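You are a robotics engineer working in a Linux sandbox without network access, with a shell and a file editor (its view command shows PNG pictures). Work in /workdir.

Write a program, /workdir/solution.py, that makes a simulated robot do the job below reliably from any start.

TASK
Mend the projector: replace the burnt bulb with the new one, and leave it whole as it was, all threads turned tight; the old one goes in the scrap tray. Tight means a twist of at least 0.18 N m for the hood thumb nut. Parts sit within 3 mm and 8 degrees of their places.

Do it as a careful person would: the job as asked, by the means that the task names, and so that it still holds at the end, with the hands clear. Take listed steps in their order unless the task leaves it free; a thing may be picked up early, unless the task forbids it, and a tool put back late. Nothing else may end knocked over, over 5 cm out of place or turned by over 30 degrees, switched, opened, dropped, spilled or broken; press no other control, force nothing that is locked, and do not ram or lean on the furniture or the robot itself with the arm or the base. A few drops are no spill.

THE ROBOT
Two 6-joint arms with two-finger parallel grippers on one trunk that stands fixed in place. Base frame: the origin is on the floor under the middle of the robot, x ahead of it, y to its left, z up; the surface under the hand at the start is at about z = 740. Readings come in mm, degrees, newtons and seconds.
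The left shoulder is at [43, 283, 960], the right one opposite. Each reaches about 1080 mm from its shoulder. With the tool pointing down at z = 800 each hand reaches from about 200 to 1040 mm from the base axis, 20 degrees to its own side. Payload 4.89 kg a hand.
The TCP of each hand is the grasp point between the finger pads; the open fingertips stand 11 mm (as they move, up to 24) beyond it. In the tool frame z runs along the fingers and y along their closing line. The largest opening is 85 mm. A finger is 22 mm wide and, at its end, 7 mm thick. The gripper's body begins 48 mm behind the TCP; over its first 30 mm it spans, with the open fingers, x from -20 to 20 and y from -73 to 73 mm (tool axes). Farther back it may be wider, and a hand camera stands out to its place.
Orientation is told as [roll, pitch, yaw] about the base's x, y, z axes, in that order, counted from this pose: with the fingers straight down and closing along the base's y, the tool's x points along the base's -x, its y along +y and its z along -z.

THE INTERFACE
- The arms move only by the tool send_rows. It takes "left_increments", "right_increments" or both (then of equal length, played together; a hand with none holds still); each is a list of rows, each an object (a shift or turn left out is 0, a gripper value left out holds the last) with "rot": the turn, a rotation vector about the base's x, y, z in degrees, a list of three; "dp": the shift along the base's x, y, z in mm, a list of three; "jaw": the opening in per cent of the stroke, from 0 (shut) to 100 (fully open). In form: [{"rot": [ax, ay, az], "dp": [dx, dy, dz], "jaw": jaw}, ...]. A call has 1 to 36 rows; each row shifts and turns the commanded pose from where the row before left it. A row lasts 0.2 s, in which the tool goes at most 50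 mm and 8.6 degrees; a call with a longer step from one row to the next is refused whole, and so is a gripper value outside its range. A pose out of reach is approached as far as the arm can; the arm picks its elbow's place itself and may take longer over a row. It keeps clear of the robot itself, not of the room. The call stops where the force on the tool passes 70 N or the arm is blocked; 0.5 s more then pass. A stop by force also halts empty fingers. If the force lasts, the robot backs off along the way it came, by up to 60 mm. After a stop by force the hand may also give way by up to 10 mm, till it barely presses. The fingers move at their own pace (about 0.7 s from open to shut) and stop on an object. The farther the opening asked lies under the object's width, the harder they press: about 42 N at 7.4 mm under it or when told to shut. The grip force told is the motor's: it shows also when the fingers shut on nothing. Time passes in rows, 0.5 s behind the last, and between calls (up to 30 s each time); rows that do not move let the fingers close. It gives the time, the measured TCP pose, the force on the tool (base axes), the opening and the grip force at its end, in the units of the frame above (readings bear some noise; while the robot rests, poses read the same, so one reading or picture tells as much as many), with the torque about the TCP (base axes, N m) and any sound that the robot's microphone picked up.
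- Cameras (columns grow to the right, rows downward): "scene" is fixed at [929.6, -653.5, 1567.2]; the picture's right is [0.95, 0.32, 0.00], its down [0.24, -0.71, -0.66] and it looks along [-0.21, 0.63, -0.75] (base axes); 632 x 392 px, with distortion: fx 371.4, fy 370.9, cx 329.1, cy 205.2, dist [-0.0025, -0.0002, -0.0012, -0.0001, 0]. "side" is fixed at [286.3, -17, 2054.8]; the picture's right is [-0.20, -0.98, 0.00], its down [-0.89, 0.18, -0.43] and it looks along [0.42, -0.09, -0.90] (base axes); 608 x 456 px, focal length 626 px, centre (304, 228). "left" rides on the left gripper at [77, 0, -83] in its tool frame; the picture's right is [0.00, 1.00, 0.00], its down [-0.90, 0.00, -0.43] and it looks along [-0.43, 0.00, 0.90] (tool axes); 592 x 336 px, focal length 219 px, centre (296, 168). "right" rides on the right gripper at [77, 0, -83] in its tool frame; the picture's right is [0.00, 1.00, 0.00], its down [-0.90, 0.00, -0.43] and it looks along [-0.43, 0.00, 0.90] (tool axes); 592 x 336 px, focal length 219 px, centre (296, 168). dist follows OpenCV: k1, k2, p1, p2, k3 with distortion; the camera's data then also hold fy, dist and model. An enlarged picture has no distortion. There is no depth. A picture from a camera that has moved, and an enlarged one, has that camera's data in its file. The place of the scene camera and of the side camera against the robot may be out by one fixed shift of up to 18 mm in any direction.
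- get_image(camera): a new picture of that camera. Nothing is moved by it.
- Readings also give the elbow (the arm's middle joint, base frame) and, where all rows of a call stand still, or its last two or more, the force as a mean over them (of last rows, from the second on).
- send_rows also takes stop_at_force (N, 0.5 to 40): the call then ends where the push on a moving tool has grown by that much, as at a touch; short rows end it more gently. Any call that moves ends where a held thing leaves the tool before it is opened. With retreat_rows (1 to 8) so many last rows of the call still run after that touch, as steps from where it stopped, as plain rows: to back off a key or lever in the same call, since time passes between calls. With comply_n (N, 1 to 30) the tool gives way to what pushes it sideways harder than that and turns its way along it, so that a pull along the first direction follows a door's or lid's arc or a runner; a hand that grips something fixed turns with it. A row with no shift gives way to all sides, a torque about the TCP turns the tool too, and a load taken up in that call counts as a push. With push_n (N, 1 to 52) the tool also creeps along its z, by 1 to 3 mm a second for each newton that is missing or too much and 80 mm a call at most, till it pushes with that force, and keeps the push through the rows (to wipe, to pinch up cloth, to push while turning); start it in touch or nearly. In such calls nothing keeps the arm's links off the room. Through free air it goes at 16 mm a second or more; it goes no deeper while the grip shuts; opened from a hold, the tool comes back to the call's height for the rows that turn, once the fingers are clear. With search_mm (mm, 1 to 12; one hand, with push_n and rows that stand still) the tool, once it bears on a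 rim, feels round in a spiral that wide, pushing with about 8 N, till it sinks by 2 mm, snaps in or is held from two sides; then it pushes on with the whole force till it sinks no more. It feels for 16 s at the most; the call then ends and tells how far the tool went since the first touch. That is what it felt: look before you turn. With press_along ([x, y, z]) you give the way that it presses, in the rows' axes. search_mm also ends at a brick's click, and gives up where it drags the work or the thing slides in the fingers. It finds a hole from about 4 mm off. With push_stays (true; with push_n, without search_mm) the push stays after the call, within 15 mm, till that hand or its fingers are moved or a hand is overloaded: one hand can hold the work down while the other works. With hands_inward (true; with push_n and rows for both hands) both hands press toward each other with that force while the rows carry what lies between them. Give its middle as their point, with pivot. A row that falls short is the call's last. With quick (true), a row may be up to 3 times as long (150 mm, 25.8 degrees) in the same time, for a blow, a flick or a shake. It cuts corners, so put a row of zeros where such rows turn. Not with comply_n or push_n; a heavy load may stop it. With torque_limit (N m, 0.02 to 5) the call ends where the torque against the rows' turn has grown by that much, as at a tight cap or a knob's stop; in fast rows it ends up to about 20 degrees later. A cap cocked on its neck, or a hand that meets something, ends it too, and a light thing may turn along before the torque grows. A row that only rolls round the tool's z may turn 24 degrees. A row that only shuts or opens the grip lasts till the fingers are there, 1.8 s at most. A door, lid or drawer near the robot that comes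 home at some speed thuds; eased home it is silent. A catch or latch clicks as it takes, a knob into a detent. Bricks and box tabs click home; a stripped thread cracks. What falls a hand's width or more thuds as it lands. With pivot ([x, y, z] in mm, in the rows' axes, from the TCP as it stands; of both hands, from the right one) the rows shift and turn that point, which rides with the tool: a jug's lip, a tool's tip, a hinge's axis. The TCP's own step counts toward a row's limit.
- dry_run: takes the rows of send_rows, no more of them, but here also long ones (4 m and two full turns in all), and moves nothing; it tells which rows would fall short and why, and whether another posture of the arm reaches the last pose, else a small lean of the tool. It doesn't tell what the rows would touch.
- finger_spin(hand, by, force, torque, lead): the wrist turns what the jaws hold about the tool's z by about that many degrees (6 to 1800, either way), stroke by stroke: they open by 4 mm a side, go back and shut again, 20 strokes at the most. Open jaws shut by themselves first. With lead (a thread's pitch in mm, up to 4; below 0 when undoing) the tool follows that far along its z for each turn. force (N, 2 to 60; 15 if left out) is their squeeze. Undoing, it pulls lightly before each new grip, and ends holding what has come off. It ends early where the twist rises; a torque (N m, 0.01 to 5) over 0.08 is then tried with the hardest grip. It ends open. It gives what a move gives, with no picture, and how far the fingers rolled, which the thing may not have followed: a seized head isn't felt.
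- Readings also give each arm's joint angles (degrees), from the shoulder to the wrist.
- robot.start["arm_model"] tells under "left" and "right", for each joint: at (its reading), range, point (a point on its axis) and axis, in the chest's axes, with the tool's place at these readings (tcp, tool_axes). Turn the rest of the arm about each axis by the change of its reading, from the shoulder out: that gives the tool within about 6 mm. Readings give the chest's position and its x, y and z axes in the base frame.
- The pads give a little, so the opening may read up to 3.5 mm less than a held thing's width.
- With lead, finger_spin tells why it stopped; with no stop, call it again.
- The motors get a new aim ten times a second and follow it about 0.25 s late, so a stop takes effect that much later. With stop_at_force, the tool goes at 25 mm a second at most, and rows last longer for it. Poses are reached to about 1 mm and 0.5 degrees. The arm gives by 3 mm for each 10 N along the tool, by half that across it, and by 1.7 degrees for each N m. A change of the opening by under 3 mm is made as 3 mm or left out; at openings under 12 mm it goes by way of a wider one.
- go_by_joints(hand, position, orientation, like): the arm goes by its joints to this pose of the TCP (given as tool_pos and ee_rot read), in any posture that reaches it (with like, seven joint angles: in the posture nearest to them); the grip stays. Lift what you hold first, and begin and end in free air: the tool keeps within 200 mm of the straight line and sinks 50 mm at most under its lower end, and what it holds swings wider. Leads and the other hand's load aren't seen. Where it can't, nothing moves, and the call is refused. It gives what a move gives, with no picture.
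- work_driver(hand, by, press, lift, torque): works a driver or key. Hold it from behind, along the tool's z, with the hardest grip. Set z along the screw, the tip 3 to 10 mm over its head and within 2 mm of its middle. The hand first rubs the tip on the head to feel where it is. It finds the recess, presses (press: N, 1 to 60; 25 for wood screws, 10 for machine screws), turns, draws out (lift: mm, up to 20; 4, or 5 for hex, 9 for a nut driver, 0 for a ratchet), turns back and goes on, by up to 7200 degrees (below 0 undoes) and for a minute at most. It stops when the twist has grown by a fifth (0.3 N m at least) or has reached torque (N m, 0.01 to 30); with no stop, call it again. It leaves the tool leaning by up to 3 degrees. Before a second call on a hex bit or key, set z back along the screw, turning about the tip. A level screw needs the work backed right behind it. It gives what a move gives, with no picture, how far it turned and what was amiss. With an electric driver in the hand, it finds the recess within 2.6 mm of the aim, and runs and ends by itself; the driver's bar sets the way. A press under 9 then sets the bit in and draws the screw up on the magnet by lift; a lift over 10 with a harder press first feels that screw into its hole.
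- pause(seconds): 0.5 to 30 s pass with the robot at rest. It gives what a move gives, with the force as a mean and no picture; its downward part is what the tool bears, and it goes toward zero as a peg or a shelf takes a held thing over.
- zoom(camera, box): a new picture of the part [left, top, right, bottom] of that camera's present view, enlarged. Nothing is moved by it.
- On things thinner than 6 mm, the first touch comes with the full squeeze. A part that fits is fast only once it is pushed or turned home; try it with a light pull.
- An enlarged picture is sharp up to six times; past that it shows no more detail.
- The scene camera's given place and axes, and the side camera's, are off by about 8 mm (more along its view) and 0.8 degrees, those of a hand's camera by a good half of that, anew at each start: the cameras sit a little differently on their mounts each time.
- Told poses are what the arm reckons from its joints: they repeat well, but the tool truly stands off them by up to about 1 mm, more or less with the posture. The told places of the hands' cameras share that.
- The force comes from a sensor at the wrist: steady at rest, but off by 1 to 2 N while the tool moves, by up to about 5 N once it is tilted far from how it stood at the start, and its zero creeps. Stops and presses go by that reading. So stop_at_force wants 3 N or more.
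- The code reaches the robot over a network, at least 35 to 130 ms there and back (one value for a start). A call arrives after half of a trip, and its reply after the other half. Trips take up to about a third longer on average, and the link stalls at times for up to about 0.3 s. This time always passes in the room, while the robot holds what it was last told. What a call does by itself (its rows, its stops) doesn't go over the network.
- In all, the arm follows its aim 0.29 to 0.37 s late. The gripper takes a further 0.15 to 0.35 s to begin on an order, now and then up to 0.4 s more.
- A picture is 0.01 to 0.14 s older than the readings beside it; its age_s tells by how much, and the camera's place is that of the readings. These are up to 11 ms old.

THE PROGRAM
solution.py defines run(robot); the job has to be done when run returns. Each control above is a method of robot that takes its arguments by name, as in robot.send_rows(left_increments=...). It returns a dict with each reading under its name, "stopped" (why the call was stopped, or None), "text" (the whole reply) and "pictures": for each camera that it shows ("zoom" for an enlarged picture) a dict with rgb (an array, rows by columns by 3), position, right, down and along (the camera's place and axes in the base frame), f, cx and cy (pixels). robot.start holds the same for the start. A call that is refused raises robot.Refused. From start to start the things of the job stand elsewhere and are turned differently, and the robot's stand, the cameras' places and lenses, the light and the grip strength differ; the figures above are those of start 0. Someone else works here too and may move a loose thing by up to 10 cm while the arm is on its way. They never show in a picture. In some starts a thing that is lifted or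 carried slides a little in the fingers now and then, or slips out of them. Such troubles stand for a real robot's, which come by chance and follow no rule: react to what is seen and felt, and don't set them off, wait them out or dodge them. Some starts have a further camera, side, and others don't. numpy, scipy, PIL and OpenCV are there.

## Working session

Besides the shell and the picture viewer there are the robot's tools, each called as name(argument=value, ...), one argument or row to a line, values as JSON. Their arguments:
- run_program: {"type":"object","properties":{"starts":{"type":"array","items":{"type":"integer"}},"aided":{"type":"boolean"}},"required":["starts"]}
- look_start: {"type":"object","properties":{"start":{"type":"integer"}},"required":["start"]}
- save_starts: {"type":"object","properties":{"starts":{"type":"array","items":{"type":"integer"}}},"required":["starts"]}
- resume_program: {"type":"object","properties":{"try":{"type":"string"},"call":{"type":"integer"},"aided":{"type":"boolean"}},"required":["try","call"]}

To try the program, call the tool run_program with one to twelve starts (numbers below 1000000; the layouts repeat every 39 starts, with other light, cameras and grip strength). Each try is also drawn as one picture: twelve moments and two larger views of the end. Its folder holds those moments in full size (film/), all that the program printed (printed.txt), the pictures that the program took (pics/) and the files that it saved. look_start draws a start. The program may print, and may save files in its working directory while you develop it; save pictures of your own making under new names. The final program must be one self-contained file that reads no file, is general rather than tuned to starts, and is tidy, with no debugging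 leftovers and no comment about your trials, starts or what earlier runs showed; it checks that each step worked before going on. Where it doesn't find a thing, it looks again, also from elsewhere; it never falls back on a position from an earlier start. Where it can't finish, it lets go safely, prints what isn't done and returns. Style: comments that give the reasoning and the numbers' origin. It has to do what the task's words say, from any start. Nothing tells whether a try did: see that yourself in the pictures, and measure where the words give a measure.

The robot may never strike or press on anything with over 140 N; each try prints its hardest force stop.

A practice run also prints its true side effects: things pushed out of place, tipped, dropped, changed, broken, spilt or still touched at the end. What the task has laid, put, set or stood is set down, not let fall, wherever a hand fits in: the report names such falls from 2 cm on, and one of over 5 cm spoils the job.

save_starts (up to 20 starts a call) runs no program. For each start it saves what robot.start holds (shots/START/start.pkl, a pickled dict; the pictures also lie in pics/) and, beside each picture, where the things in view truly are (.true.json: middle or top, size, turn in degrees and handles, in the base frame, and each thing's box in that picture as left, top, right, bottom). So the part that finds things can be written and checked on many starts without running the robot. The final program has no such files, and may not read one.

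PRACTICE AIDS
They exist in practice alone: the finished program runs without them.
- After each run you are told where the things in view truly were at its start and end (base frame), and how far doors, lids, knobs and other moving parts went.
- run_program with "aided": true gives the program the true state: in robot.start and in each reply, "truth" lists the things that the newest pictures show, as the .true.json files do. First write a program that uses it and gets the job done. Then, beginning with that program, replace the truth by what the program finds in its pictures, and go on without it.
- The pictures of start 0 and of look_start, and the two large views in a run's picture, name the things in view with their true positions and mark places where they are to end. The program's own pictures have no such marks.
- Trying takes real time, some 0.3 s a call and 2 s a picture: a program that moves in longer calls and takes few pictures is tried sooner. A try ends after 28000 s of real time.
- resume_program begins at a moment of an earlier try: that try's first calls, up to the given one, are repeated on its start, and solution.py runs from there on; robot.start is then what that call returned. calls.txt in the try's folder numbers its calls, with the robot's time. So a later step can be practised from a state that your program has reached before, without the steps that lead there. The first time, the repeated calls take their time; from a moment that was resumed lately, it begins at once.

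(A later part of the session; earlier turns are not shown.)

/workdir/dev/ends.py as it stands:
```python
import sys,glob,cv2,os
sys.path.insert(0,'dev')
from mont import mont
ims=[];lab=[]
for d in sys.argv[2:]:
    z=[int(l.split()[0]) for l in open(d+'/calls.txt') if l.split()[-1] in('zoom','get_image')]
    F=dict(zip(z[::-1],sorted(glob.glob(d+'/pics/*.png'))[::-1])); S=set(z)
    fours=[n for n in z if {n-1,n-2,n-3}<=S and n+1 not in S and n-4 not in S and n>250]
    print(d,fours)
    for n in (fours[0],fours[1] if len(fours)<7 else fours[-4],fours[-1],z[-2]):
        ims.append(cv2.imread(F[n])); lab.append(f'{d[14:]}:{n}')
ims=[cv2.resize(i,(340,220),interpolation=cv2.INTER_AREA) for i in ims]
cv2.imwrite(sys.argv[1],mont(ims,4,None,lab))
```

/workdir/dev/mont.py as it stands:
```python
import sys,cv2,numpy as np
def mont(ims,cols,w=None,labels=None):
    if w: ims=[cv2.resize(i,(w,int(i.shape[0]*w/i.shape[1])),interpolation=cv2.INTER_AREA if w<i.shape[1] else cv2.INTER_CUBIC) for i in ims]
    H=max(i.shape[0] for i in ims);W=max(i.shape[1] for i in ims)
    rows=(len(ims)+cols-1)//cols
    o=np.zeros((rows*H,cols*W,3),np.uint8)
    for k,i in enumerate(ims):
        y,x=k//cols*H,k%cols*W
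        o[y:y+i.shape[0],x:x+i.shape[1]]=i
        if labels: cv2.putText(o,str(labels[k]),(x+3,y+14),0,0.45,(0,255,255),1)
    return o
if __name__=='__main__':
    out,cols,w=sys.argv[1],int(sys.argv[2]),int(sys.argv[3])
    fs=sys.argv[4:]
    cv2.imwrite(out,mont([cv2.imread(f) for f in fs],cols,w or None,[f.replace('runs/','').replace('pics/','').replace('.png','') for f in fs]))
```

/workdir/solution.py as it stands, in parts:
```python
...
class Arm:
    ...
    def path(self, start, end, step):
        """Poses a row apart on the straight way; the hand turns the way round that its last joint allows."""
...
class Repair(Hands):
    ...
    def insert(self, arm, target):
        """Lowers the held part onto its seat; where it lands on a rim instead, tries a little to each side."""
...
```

View /workdir/tmp/ends24a.png

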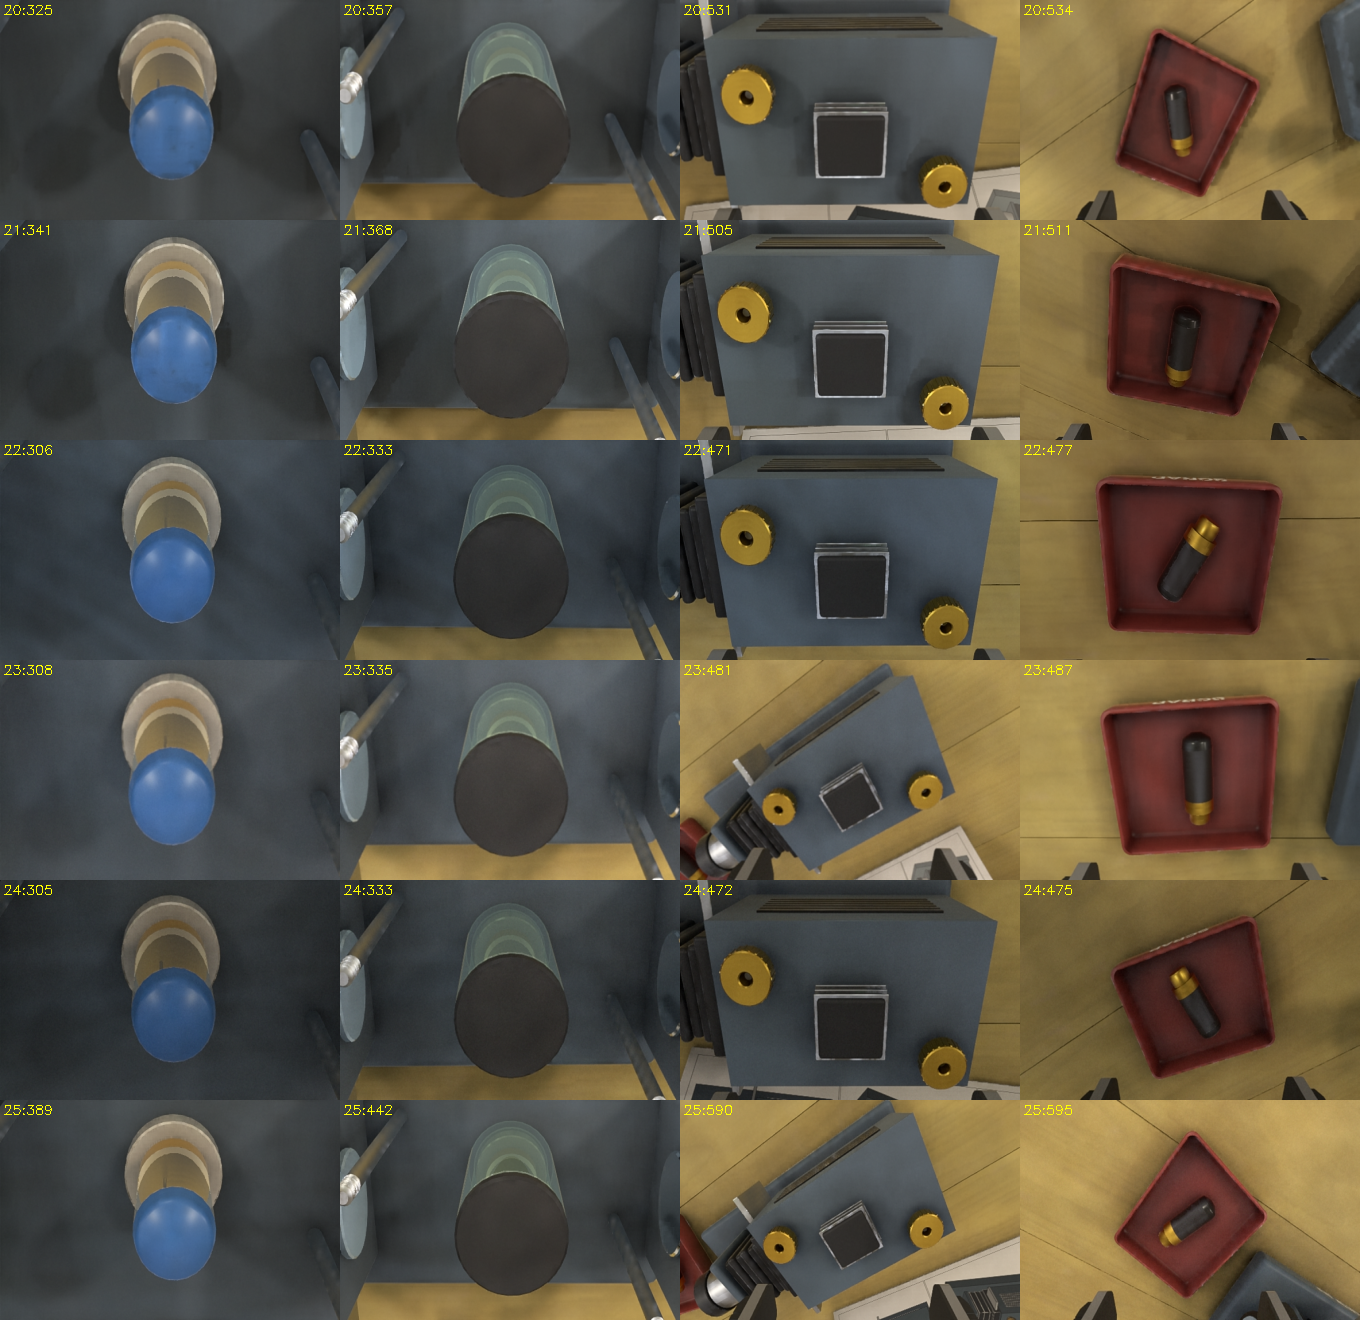

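View /workdir/tmp/ends24b.png

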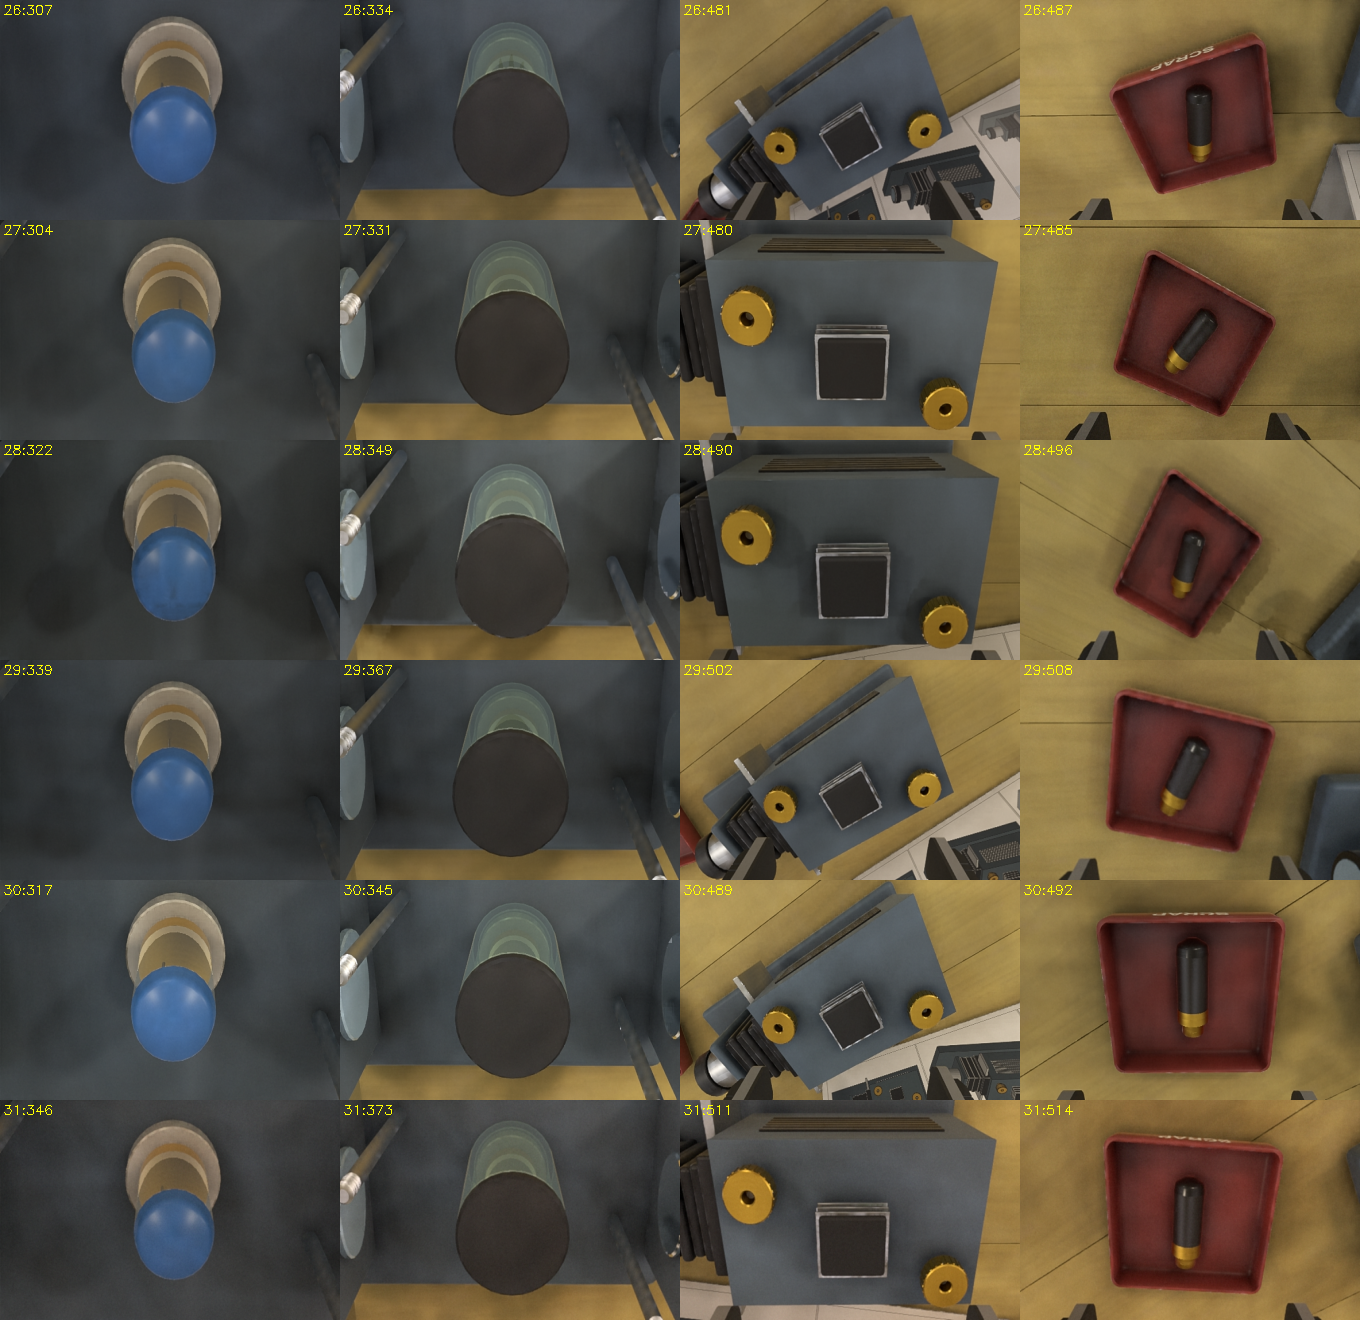

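run_program(
  starts=[64,68,103,107,142,32,33,34,35,36,37,38],
)

```text
start 64: the program ran to its end; ended at 1188 s after 546 calls; force stops 0; side effects: none; picture: runs/025_start64/film.png
truly, at the start (base frame, mm): lamp hood middle [830.0, 152.0, 830.0], turned -90.0 degrees; new bulb middle [941.0, 120.0, 752.0], turned -7.0 degrees; hood thumb nut middle [854.0, 206.0, 876.0], turned -90.0 degrees; hood thumb nut middle [806.0, 98.0, 876.0], turned -90.0 degrees; scrap tray top [786.0, -143.0, 744.0], turned -12.0 degrees; scrap tray middle [786.0, -143.0, 754.0], turned -12.0 degrees; projector body middle [830.0, 90.0, 809.0], turned -90.0 degrees
truly, at the end (base frame, mm): lamp hood middle [830.0, 152.0, 830.0], turned -90.0 degrees; new bulb middle [830.0, 152.0, 806.0], turned 75.0 degrees; hood thumb nut middle [854.0, 206.0, 876.0], turned 16.0 degrees; hood thumb nut middle [806.0, 98.0, 876.0], turned 22.0 degrees; burnt bulb middle [788.0, -143.0, 756.0], turned -117.0 degrees; scrap tray top [786.0, -143.0, 744.0], turned -12.0 degrees
A thumb nut is turned to 0.30 N m.
A thumb nut is turned to 0.30 N m.
The projector is mended.

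start 68: the program ran to its end; ended at 1091 s after 501 calls; force stops 0; side effects: none; picture: runs/025_start68/film.png
truly, at the start (base frame, mm): lamp hood middle [880.0, 152.0, 830.0], turned -90.0 degrees; new bulb middle [1020.0, -68.0, 752.0], turned -9.0 degrees; hood thumb nut middle [904.0, 206.0, 876.0], turned -90.0 degrees; hood thumb nut middle [856.0, 98.0, 876.0], turned -90.0 degrees; scrap tray top [820.0, -179.0, 744.0], turned 79.0 degrees
truly, at the end (base frame, mm): lamp hood middle [880.0, 153.0, 830.0], turned -90.0 degrees; new bulb middle [879.0, 152.0, 806.0], turned -53.0 degrees; hood thumb nut middle [903.0, 206.0, 876.0], turned 16.0 degrees; hood thumb nut middle [855.0, 98.0, 876.0], turned 15.0 degrees; burnt bulb middle [820.0, -183.0, 757.0], turned -86.0 degrees; scrap tray top [820.0, -179.0, 744.0], turned 79.0 degrees
A thumb nut is turned to 0.41 N m.
A thumb nut is turned to 0.31 N m.
The projector is mended.

start 103: the program ran to its end; ended at 1448 s after 661 calls; force stops 0; side effects: none; picture: runs/025_start103/film.png
truly, at the start (base frame, mm): lamp hood middle [830.0, 152.0, 830.0], turned -90.0 degrees; new bulb middle [941.0, 120.0, 752.0], turned -7.0 degrees; hood thumb nut middle [854.0, 206.0, 876.0], turned -90.0 degrees; hood thumb nut middle [806.0, 98.0, 876.0], turned -90.0 degrees; scrap tray top [786.0, -143.0, 744.0], turned -12.0 degrees; scrap tray middle [786.0, -143.0, 754.0], turned -12.0 degrees
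truly, at the end (base frame, mm): lamp hood middle [830.0, 152.0, 830.0], turned -90.0 degrees; new bulb middle [830.0, 152.0, 806.0], turned -91.0 degrees; hood thumb nut middle [854.0, 206.0, 876.0], turned -23.0 degrees; hood thumb nut middle [806.0, 98.0, 876.0], turned -113.0 degrees; burnt bulb middle [787.0, -142.0, 756.0], turned -116.0 degrees; scrap tray top [786.0, -143.0, 744.0], turned -12.0 degrees
Setback: the thumb nut slipped out of the fingers.
Setback: the thumb nut slipped out of the fingers.
Setback: the thumb nut is not where it was.
A thumb nut is turned to 0.28 N m.
A thumb nut is turned to 0.31 N m.
The projector is mended.

start 107: the program ran to its end; ended at 1066 s after 505 calls; force stops 0; side effects: none; picture: runs/025_start107/film.png
truly, at the start (base frame, mm): lamp hood middle [880.0, 152.0, 830.0], turned -90.0 degrees; new bulb middle [1020.0, -68.0, 752.0], turned -9.0 degrees; hood thumb nut middle [904.0, 206.0, 876.0], turned -90.0 degrees; hood thumb nut middle [856.0, 98.0, 876.0], turned -90.0 degrees; scrap tray top [820.0, -179.0, 744.0], turned 79.0 degrees
truly, at the end (base frame, mm): lamp hood middle [879.0, 152.0, 830.0], turned -90.0 degrees; new bulb middle [880.0, 152.0, 806.0], turned -37.0 degrees; hood thumb nut middle [903.0, 206.0, 876.0], turned 19.0 degrees; hood thumb nut middle [856.0, 98.0, 876.0], turned 16.0 degrees; burnt bulb middle [819.0, -179.0, 756.0], turned -86.0 degrees; scrap tray top [820.0, -179.0, 744.0], turned 79.0 degrees
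Setback: the new bulb is not between the fingers.
A thumb nut is turned to 0.34 N m.
A thumb nut is turned to 0.31 N m.
The projector is mended.

start 142: the program ran to its end; ended at 1149 s after 556 calls; force stops 0; side effects: none; picture: runs/025_start142/film.png
truly, at the start (base frame, mm): lamp hood middle [830.0, 152.0, 830.0], turned -90.0 degrees; new bulb middle [941.0, 120.0, 752.0], turned -7.0 degrees; hood thumb nut middle [854.0, 206.0, 876.0], turned -90.0 degrees; hood thumb nut middle [806.0, 98.0, 876.0], turned -90.0 degrees; scrap tray top [786.0, -143.0, 744.0], turned -12.0 degrees; scrap tray middle [786.0, -143.0, 754.0], turned -12.0 degrees
truly, at the end (base frame, mm): lamp hood middle [830.0, 151.0, 830.0], turned -90.0 degrees; new bulb middle [830.0, 152.0, 806.0], turned 67.0 degrees; hood thumb nut middle [854.0, 206.0, 876.0], turned 18.0 degrees; hood thumb nut middle [806.0, 98.0, 876.0], turned 18.0 degrees; burnt bulb middle [788.0, -140.0, 756.0], turned -117.0 degrees; scrap tray top [786.0, -143.0, 744.0], turned -12.0 degrees
A thumb nut is turned to 0.32 N m.
A thumb nut is turned to 0.32 N m.
The projector is mended.

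start 32: the program ran to its end; ended at 1042 s after 502 calls; force stops 0; side effects: none; picture: runs/025_start32/film.png
truly, at the start (base frame, mm): lamp hood middle [830.0, 152.0, 830.0], turned -90.0 degrees; new bulb middle [678.0, -44.0, 752.0], turned -52.0 degrees; hood thumb nut middle [854.0, 206.0, 876.0], turned -90.0 degrees; hood thumb nut middle [806.0, 98.0, 876.0], turned -90.0 degrees; scrap tray top [866.0, -164.0, 744.0], turned -106.0 degrees
truly, at the end (base frame, mm): lamp hood middle [830.0, 152.0, 830.0], turned -90.0 degrees; new bulb middle [830.0, 152.0, 806.0], turned -135.0 degrees; hood thumb nut middle [854.0, 206.0, 876.0], turned 15.0 degrees; hood thumb nut middle [806.0, 98.0, 876.0], turned 20.0 degrees; burnt bulb middle [867.0, -161.0, 757.0], turned -76.0 degrees; scrap tray top [866.0, -164.0, 744.0], turned -106.0 degrees
A thumb nut is turned to 0.30 N m.
A thumb nut is turned to 0.34 N m.
The projector is mended.

start 33: the program ran to its end; ended at 1090 s after 511 calls; force stops 0; side effects: none; picture: runs/025_start33/film.png
truly, at the start (base frame, mm): lamp hood middle [830.0, 152.0, 830.0], turned -90.0 degrees; new bulb middle [826.0, -143.0, 752.0], turned -41.0 degrees; hood thumb nut middle [854.0, 206.0, 876.0], turned -90.0 degrees; hood thumb nut middle [806.0, 98.0, 876.0], turned -90.0 degrees; scrap tray top [805.0, -278.0, 744.0], turned -79.0 degrees; projector body middle [830.0, 90.0, 809.0], turned -90.0 degrees; scrap tray middle [805.0, -278.0, 754.0], turned -79.0 degrees
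truly, at the end (base frame, mm): lamp chimney middle [830.0, 152.0, 812.0], turned -69.0 degrees; lamp hood middle [829.0, 153.0, 830.0], turned -90.0 degrees; new bulb middle [830.0, 152.0, 806.0], turned 41.0 degrees; hood thumb nut middle [854.0, 206.0, 876.0], turned 15.0 degrees; hood thumb nut middle [806.0, 98.0, 876.0], turned 20.0 degrees; burnt bulb middle [807.0, -282.0, 756.0], turned -124.0 degrees; scrap tray top [805.0, -278.0, 744.0], turned -79.0 degrees
Setback: the chimney is not where it was.
A thumb nut is turned to 0.30 N m.
A thumb nut is turned to 0.28 N m.
The projector is mended.

start 34: the program ran to its end; ended at 1183 s after 546 calls; force stops 0; side effects: none; picture: runs/025_start34/film.png
truly, at the start (base frame, mm): lamp hood middle [780.0, 202.0, 830.0], turned -90.0 degrees; new bulb middle [587.0, 19.0, 752.0], turned -52.0 degrees; hood thumb nut middle [804.0, 256.0, 876.0], turned -90.0 degrees; hood thumb nut middle [756.0, 148.0, 876.0], turned -90.0 degrees; scrap tray top [937.0, -206.0, 744.0], turned -103.0 degrees; projector body middle [780.0, 140.0, 809.0], turned -90.0 degrees
truly, at the end (base frame, mm): lamp hood middle [780.0, 202.0, 830.0], turned -90.0 degrees; new bulb middle [780.0, 202.0, 806.0], turned -165.0 degrees; hood thumb nut middle [803.0, 256.0, 876.0], turned 105.0 degrees; hood thumb nut middle [756.0, 148.0, 876.0], turned 11.0 degrees; burnt bulb middle [938.0, -206.0, 756.0], turned -88.0 degrees; scrap tray top [937.0, -206.0, 744.0], turned -103.0 degrees
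A thumb nut is turned to 0.30 N m.
Setback: the thumb nut slipped out of the fingers.
A thumb nut is turned to 0.28 N m.
The projector is mended.

start 35: the program ran to its end; ended at 1009 s after 485 calls; force stops 0; side effects: none; picture: runs/025_start35/film.png
truly, at the start (base frame, mm): lamp hood middle [780.0, 202.0, 830.0], turned -90.0 degrees; new bulb middle [607.0, -51.0, 752.0], turned -139.0 degrees; hood thumb nut middle [804.0, 256.0, 876.0], turned -90.0 degrees; hood thumb nut middle [756.0, 148.0, 876.0], turned -90.0 degrees; scrap tray top [864.0, -226.0, 744.0], turned -95.0 degrees; projector body middle [780.0, 140.0, 809.0], turned -90.0 degrees
truly, at the end (base frame, mm): lamp hood middle [780.0, 202.0, 830.0], turned -90.0 degrees; new bulb middle [780.0, 202.0, 806.0], turned -74.0 degrees; hood thumb nut middle [804.0, 256.0, 876.0], turned 20.0 degrees; hood thumb nut middle [756.0, 148.0, 876.0], turned 23.0 degrees; burnt bulb middle [863.0, -229.0, 757.0], turned -125.0 degrees; scrap tray top [864.0, -226.0, 744.0], turned -95.0 degrees
A thumb nut is turned to 0.30 N m.
A thumb nut is turned to 0.31 N m.
The projector is mended.

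start 36: the program ran to its end; ended at 1102 s after 526 calls; force stops 0; side effects: none; picture: runs/025_start36/film.png
truly, at the start (base frame, mm): lamp hood middle [830.0, 252.0, 830.0], turned -90.0 degrees; new bulb middle [769.0, -20.0, 752.0], turned -167.0 degrees; hood thumb nut middle [854.0, 306.0, 876.0], turned -90.0 degrees; hood thumb nut middle [806.0, 198.0, 876.0], turned -90.0 degrees; scrap tray top [962.0, -120.0, 744.0], turned -95.0 degrees
truly, at the end (base frame, mm): lamp hood middle [831.0, 252.0, 830.0], turned -90.0 degrees; new bulb middle [830.0, 252.0, 806.0], turned -120.0 degrees; hood thumb nut middle [854.0, 306.0, 876.0], turned 19.0 degrees; hood thumb nut middle [806.0, 198.0, 876.0], turned 17.0 degrees; burnt bulb middle [963.0, -123.0, 757.0], turned 100.0 degrees; scrap tray top [962.0, -120.0, 744.0], turned -95.0 degrees
Setback: the tray needs another grip.
A thumb nut is turned to 0.33 N m.
A thumb nut is turned to 0.31 N m.
The projector is mended.

start 37: the program ran to its end; ended at 1016 s after 478 calls; force stops 0; side effects: none; picture: runs/025_start37/film.png
truly, at the start (base frame, mm): lamp hood middle [730.0, 102.0, 830.0], turned -90.0 degrees; new bulb middle [560.0, -59.0, 752.0], turned -80.0 degrees; hood thumb nut middle [754.0, 156.0, 876.0], turned -90.0 degrees; hood thumb nut middle [706.0, 48.0, 876.0], turned -90.0 degrees; scrap tray top [761.0, -286.0, 744.0], turned 99.0 degrees; projector body middle [730.0, 40.0, 809.0], turned -90.0 degrees
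truly, at the end (base frame, mm): lamp hood middle [730.0, 102.0, 830.0], turned -90.0 degrees; new bulb middle [730.0, 102.0, 806.0], turned -165.0 degrees; hood thumb nut middle [754.0, 156.0, 876.0], turned 14.0 degrees; hood thumb nut middle [706.0, 48.0, 876.0], turned 25.0 degrees; burnt bulb middle [769.0, -286.0, 757.0], turned -126.0 degrees; scrap tray top [761.0, -286.0, 744.0], turned 99.0 degrees
A thumb nut is turned to 0.30 N m.
A thumb nut is turned to 0.33 N m.
The projector is mended.

start 38: the program ran to its end; ended at 1005 s after 479 calls; force stops 0; side effects: none; picture: runs/025_start38/film.png
truly, at the start (base frame, mm): lamp hood middle [780.0, 202.0, 830.0], turned -90.0 degrees; new bulb middle [621.0, -42.0, 752.0], turned -126.0 degrees; hood thumb nut middle [804.0, 256.0, 876.0], turned -90.0 degrees; hood thumb nut middle [756.0, 148.0, 876.0], turned -90.0 degrees; scrap tray top [712.0, -199.0, 744.0], turned -72.0 degrees; scrap tray middle [712.0, -199.0, 754.0], turned -72.0 degrees; projector body middle [780.0, 140.0, 809.0], turned -90.0 degrees
truly, at the end (base frame, mm): lamp hood middle [779.0, 202.0, 830.0], turned -90.0 degrees; new bulb middle [780.0, 202.0, 806.0], turned 46.0 degrees; hood thumb nut middle [804.0, 256.0, 876.0], turned 19.0 degrees; hood thumb nut middle [756.0, 148.0, 876.0], turned 18.0 degrees; burnt bulb middle [712.0, -204.0, 757.0], turned -87.0 degrees; scrap tray top [712.0, -199.0, 744.0], turned -72.0 degrees
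A thumb nut is turned to 0.29 N m.
A thumb nut is turned to 0.39 N m.
The projector is mended.
```

```bash
cd /workdir && python3 dev/ends.py tmp/ends25a.png runs/025_start{64,68,103,107,142,32} && python3 dev/ends.py tmp/ends25b.png runs/025_start3[3-8]; md5sum solution.py; cat runs/02[45]_*/printed.txt | grep -E 'Setback|mended|Not done' | sort | uniq -c; grep -l slipped runs/02[45]_*/printed.txt; grep -lE 'not where|not between|another grip' runs/02[45]_*/printed.txt; cat runs/02[45]_*/printed.txt | grep -o 'to 0\.[0-9]*' | sort | sed -n '1p;$p'
```

```text
runs/025_start64 [364, 392, 418, 483, 538]
runs/025_start68 [329, 356, 382, 436, 492]
runs/025_start103 [360, 388, 414, 480, 486, 594, 652]
runs/025_start107 [335, 362, 388, 442, 496]
runs/025_start142 [381, 413, 439, 493, 548]
runs/025_start32 [329, 356, 382, 436, 493]
runs/025_start33 [311, 329, 356, 382, 446, 502]
runs/025_start34 [308, 336, 362, 417, 480, 537]
runs/025_start35 [304, 331, 357, 421, 477]
runs/025_start36 [333, 361, 387, 443, 517]
runs/025_start37 [302, 330, 356, 414, 470]
runs/025_start38 [306, 333, 359, 413, 470]
a5bcd6249c0af44bac12e648521ab650  solution.py
      1 Setback: the chimney is not where it was.
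      1 Setback: the chimney slipped out of the fingers.
      1 Setback: the hood slipped out of the fingers.
      1 Setback: the new bulb is not between the fingers.
      1 Setback: the new bulb is not where it was.
      2 Setback: the thumb nut is not where it was.
      3 Setback: the thumb nut slipped out of the fingers.
      1 Setback: the tray needs another grip.
     24 The projector is mended.
runs/024_start25/printed.txt
runs/025_start103/printed.txt
runs/025_start34/printed.txt
runs/024_start20/printed.txt
runs/024_start29/printed.txt
runs/025_start103/printed.txt
runs/025_start107/printed.txt
runs/025_start33/printed.txt
runs/025_start36/printed.txt
to 0.28
to 0.41
```

View /workdir/tmp/ends25a.png

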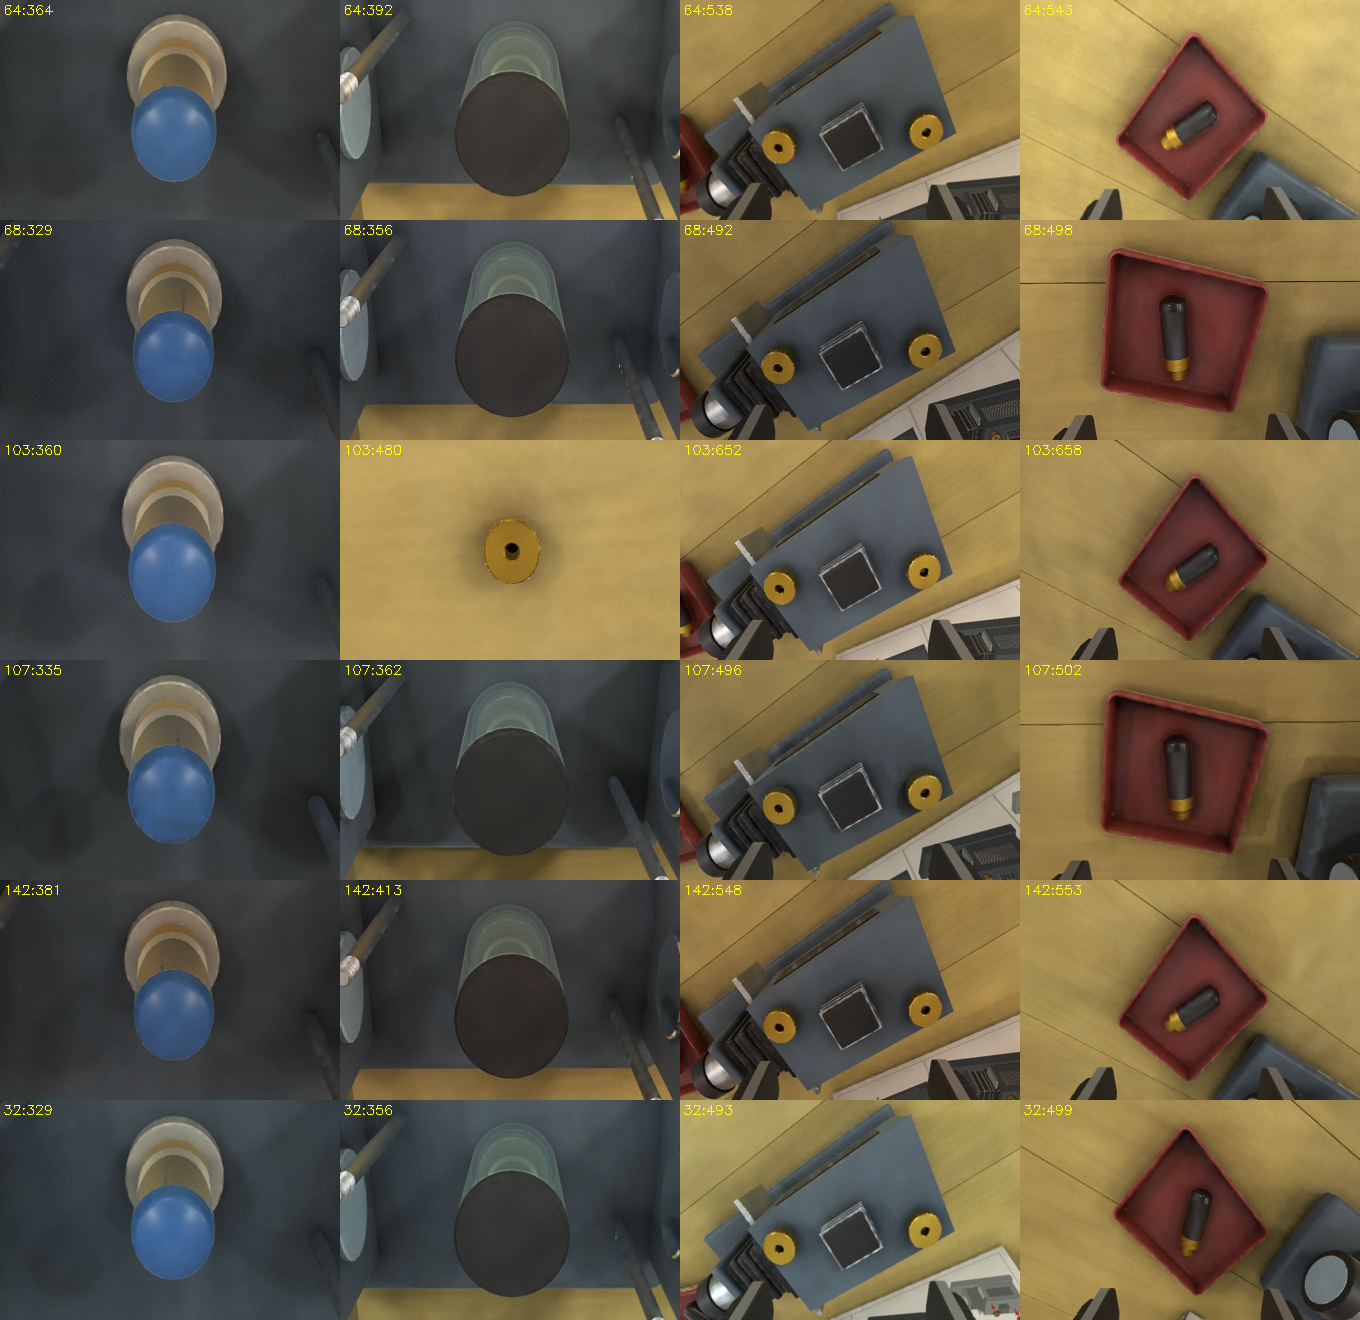

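View /workdir/tmp/ends25b.png

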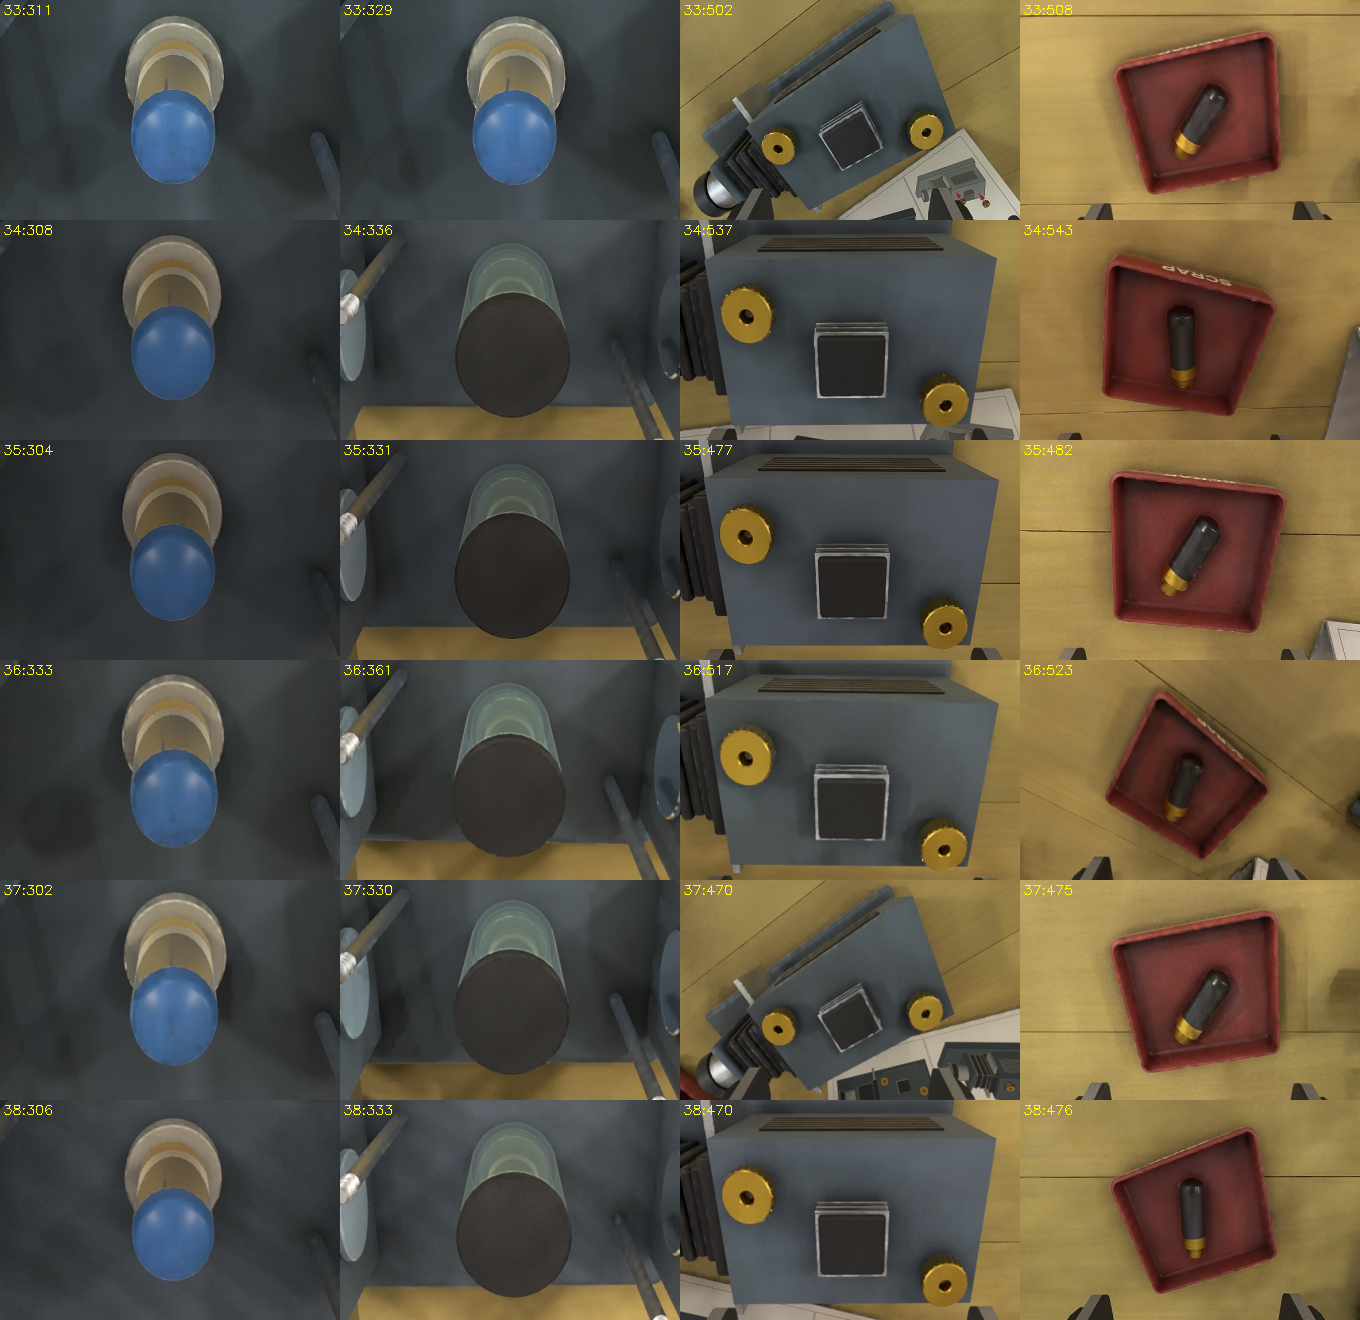

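```bash
cd /workdir && python3 - <<'E'
import sys,glob,cv2
sys.path.insert(0,'dev')
from mont import mont
ims=[]
for d,n in (('runs/025_start103',388),('runs/025_start33',356)):
    z=[int(l.split()[0]) for l in open(d+'/calls.txt') if l.split()[-1] in('zoom','get_image')]
    F=dict(zip(z[::-1],sorted(glob.glob(d+'/pics/*.png'))[::-1])); ims.append(cv2.resize(cv2.imread(F[n]),(400,260)))
cv2.imwrite('tmp/ends25c.png',mont(ims,2,None,['103:388','33:356']))
E
cmp solution.py runs/025_start38/solution.py && cmp solution.py runs/024_start20/solution.py && echo same; grep -ciE 'truth|DEV WRAPPER|pickle|open\(' solution.py
```

```text
same
0
```

View /workdir/tmp/ends25c.png

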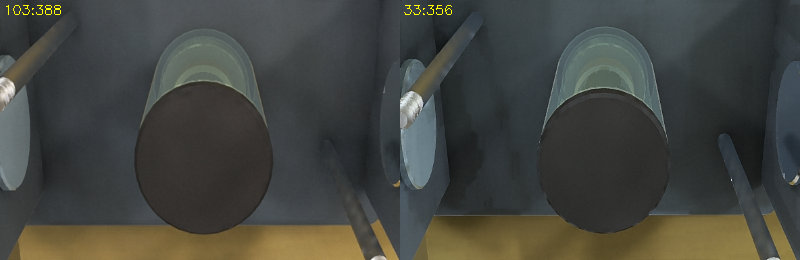

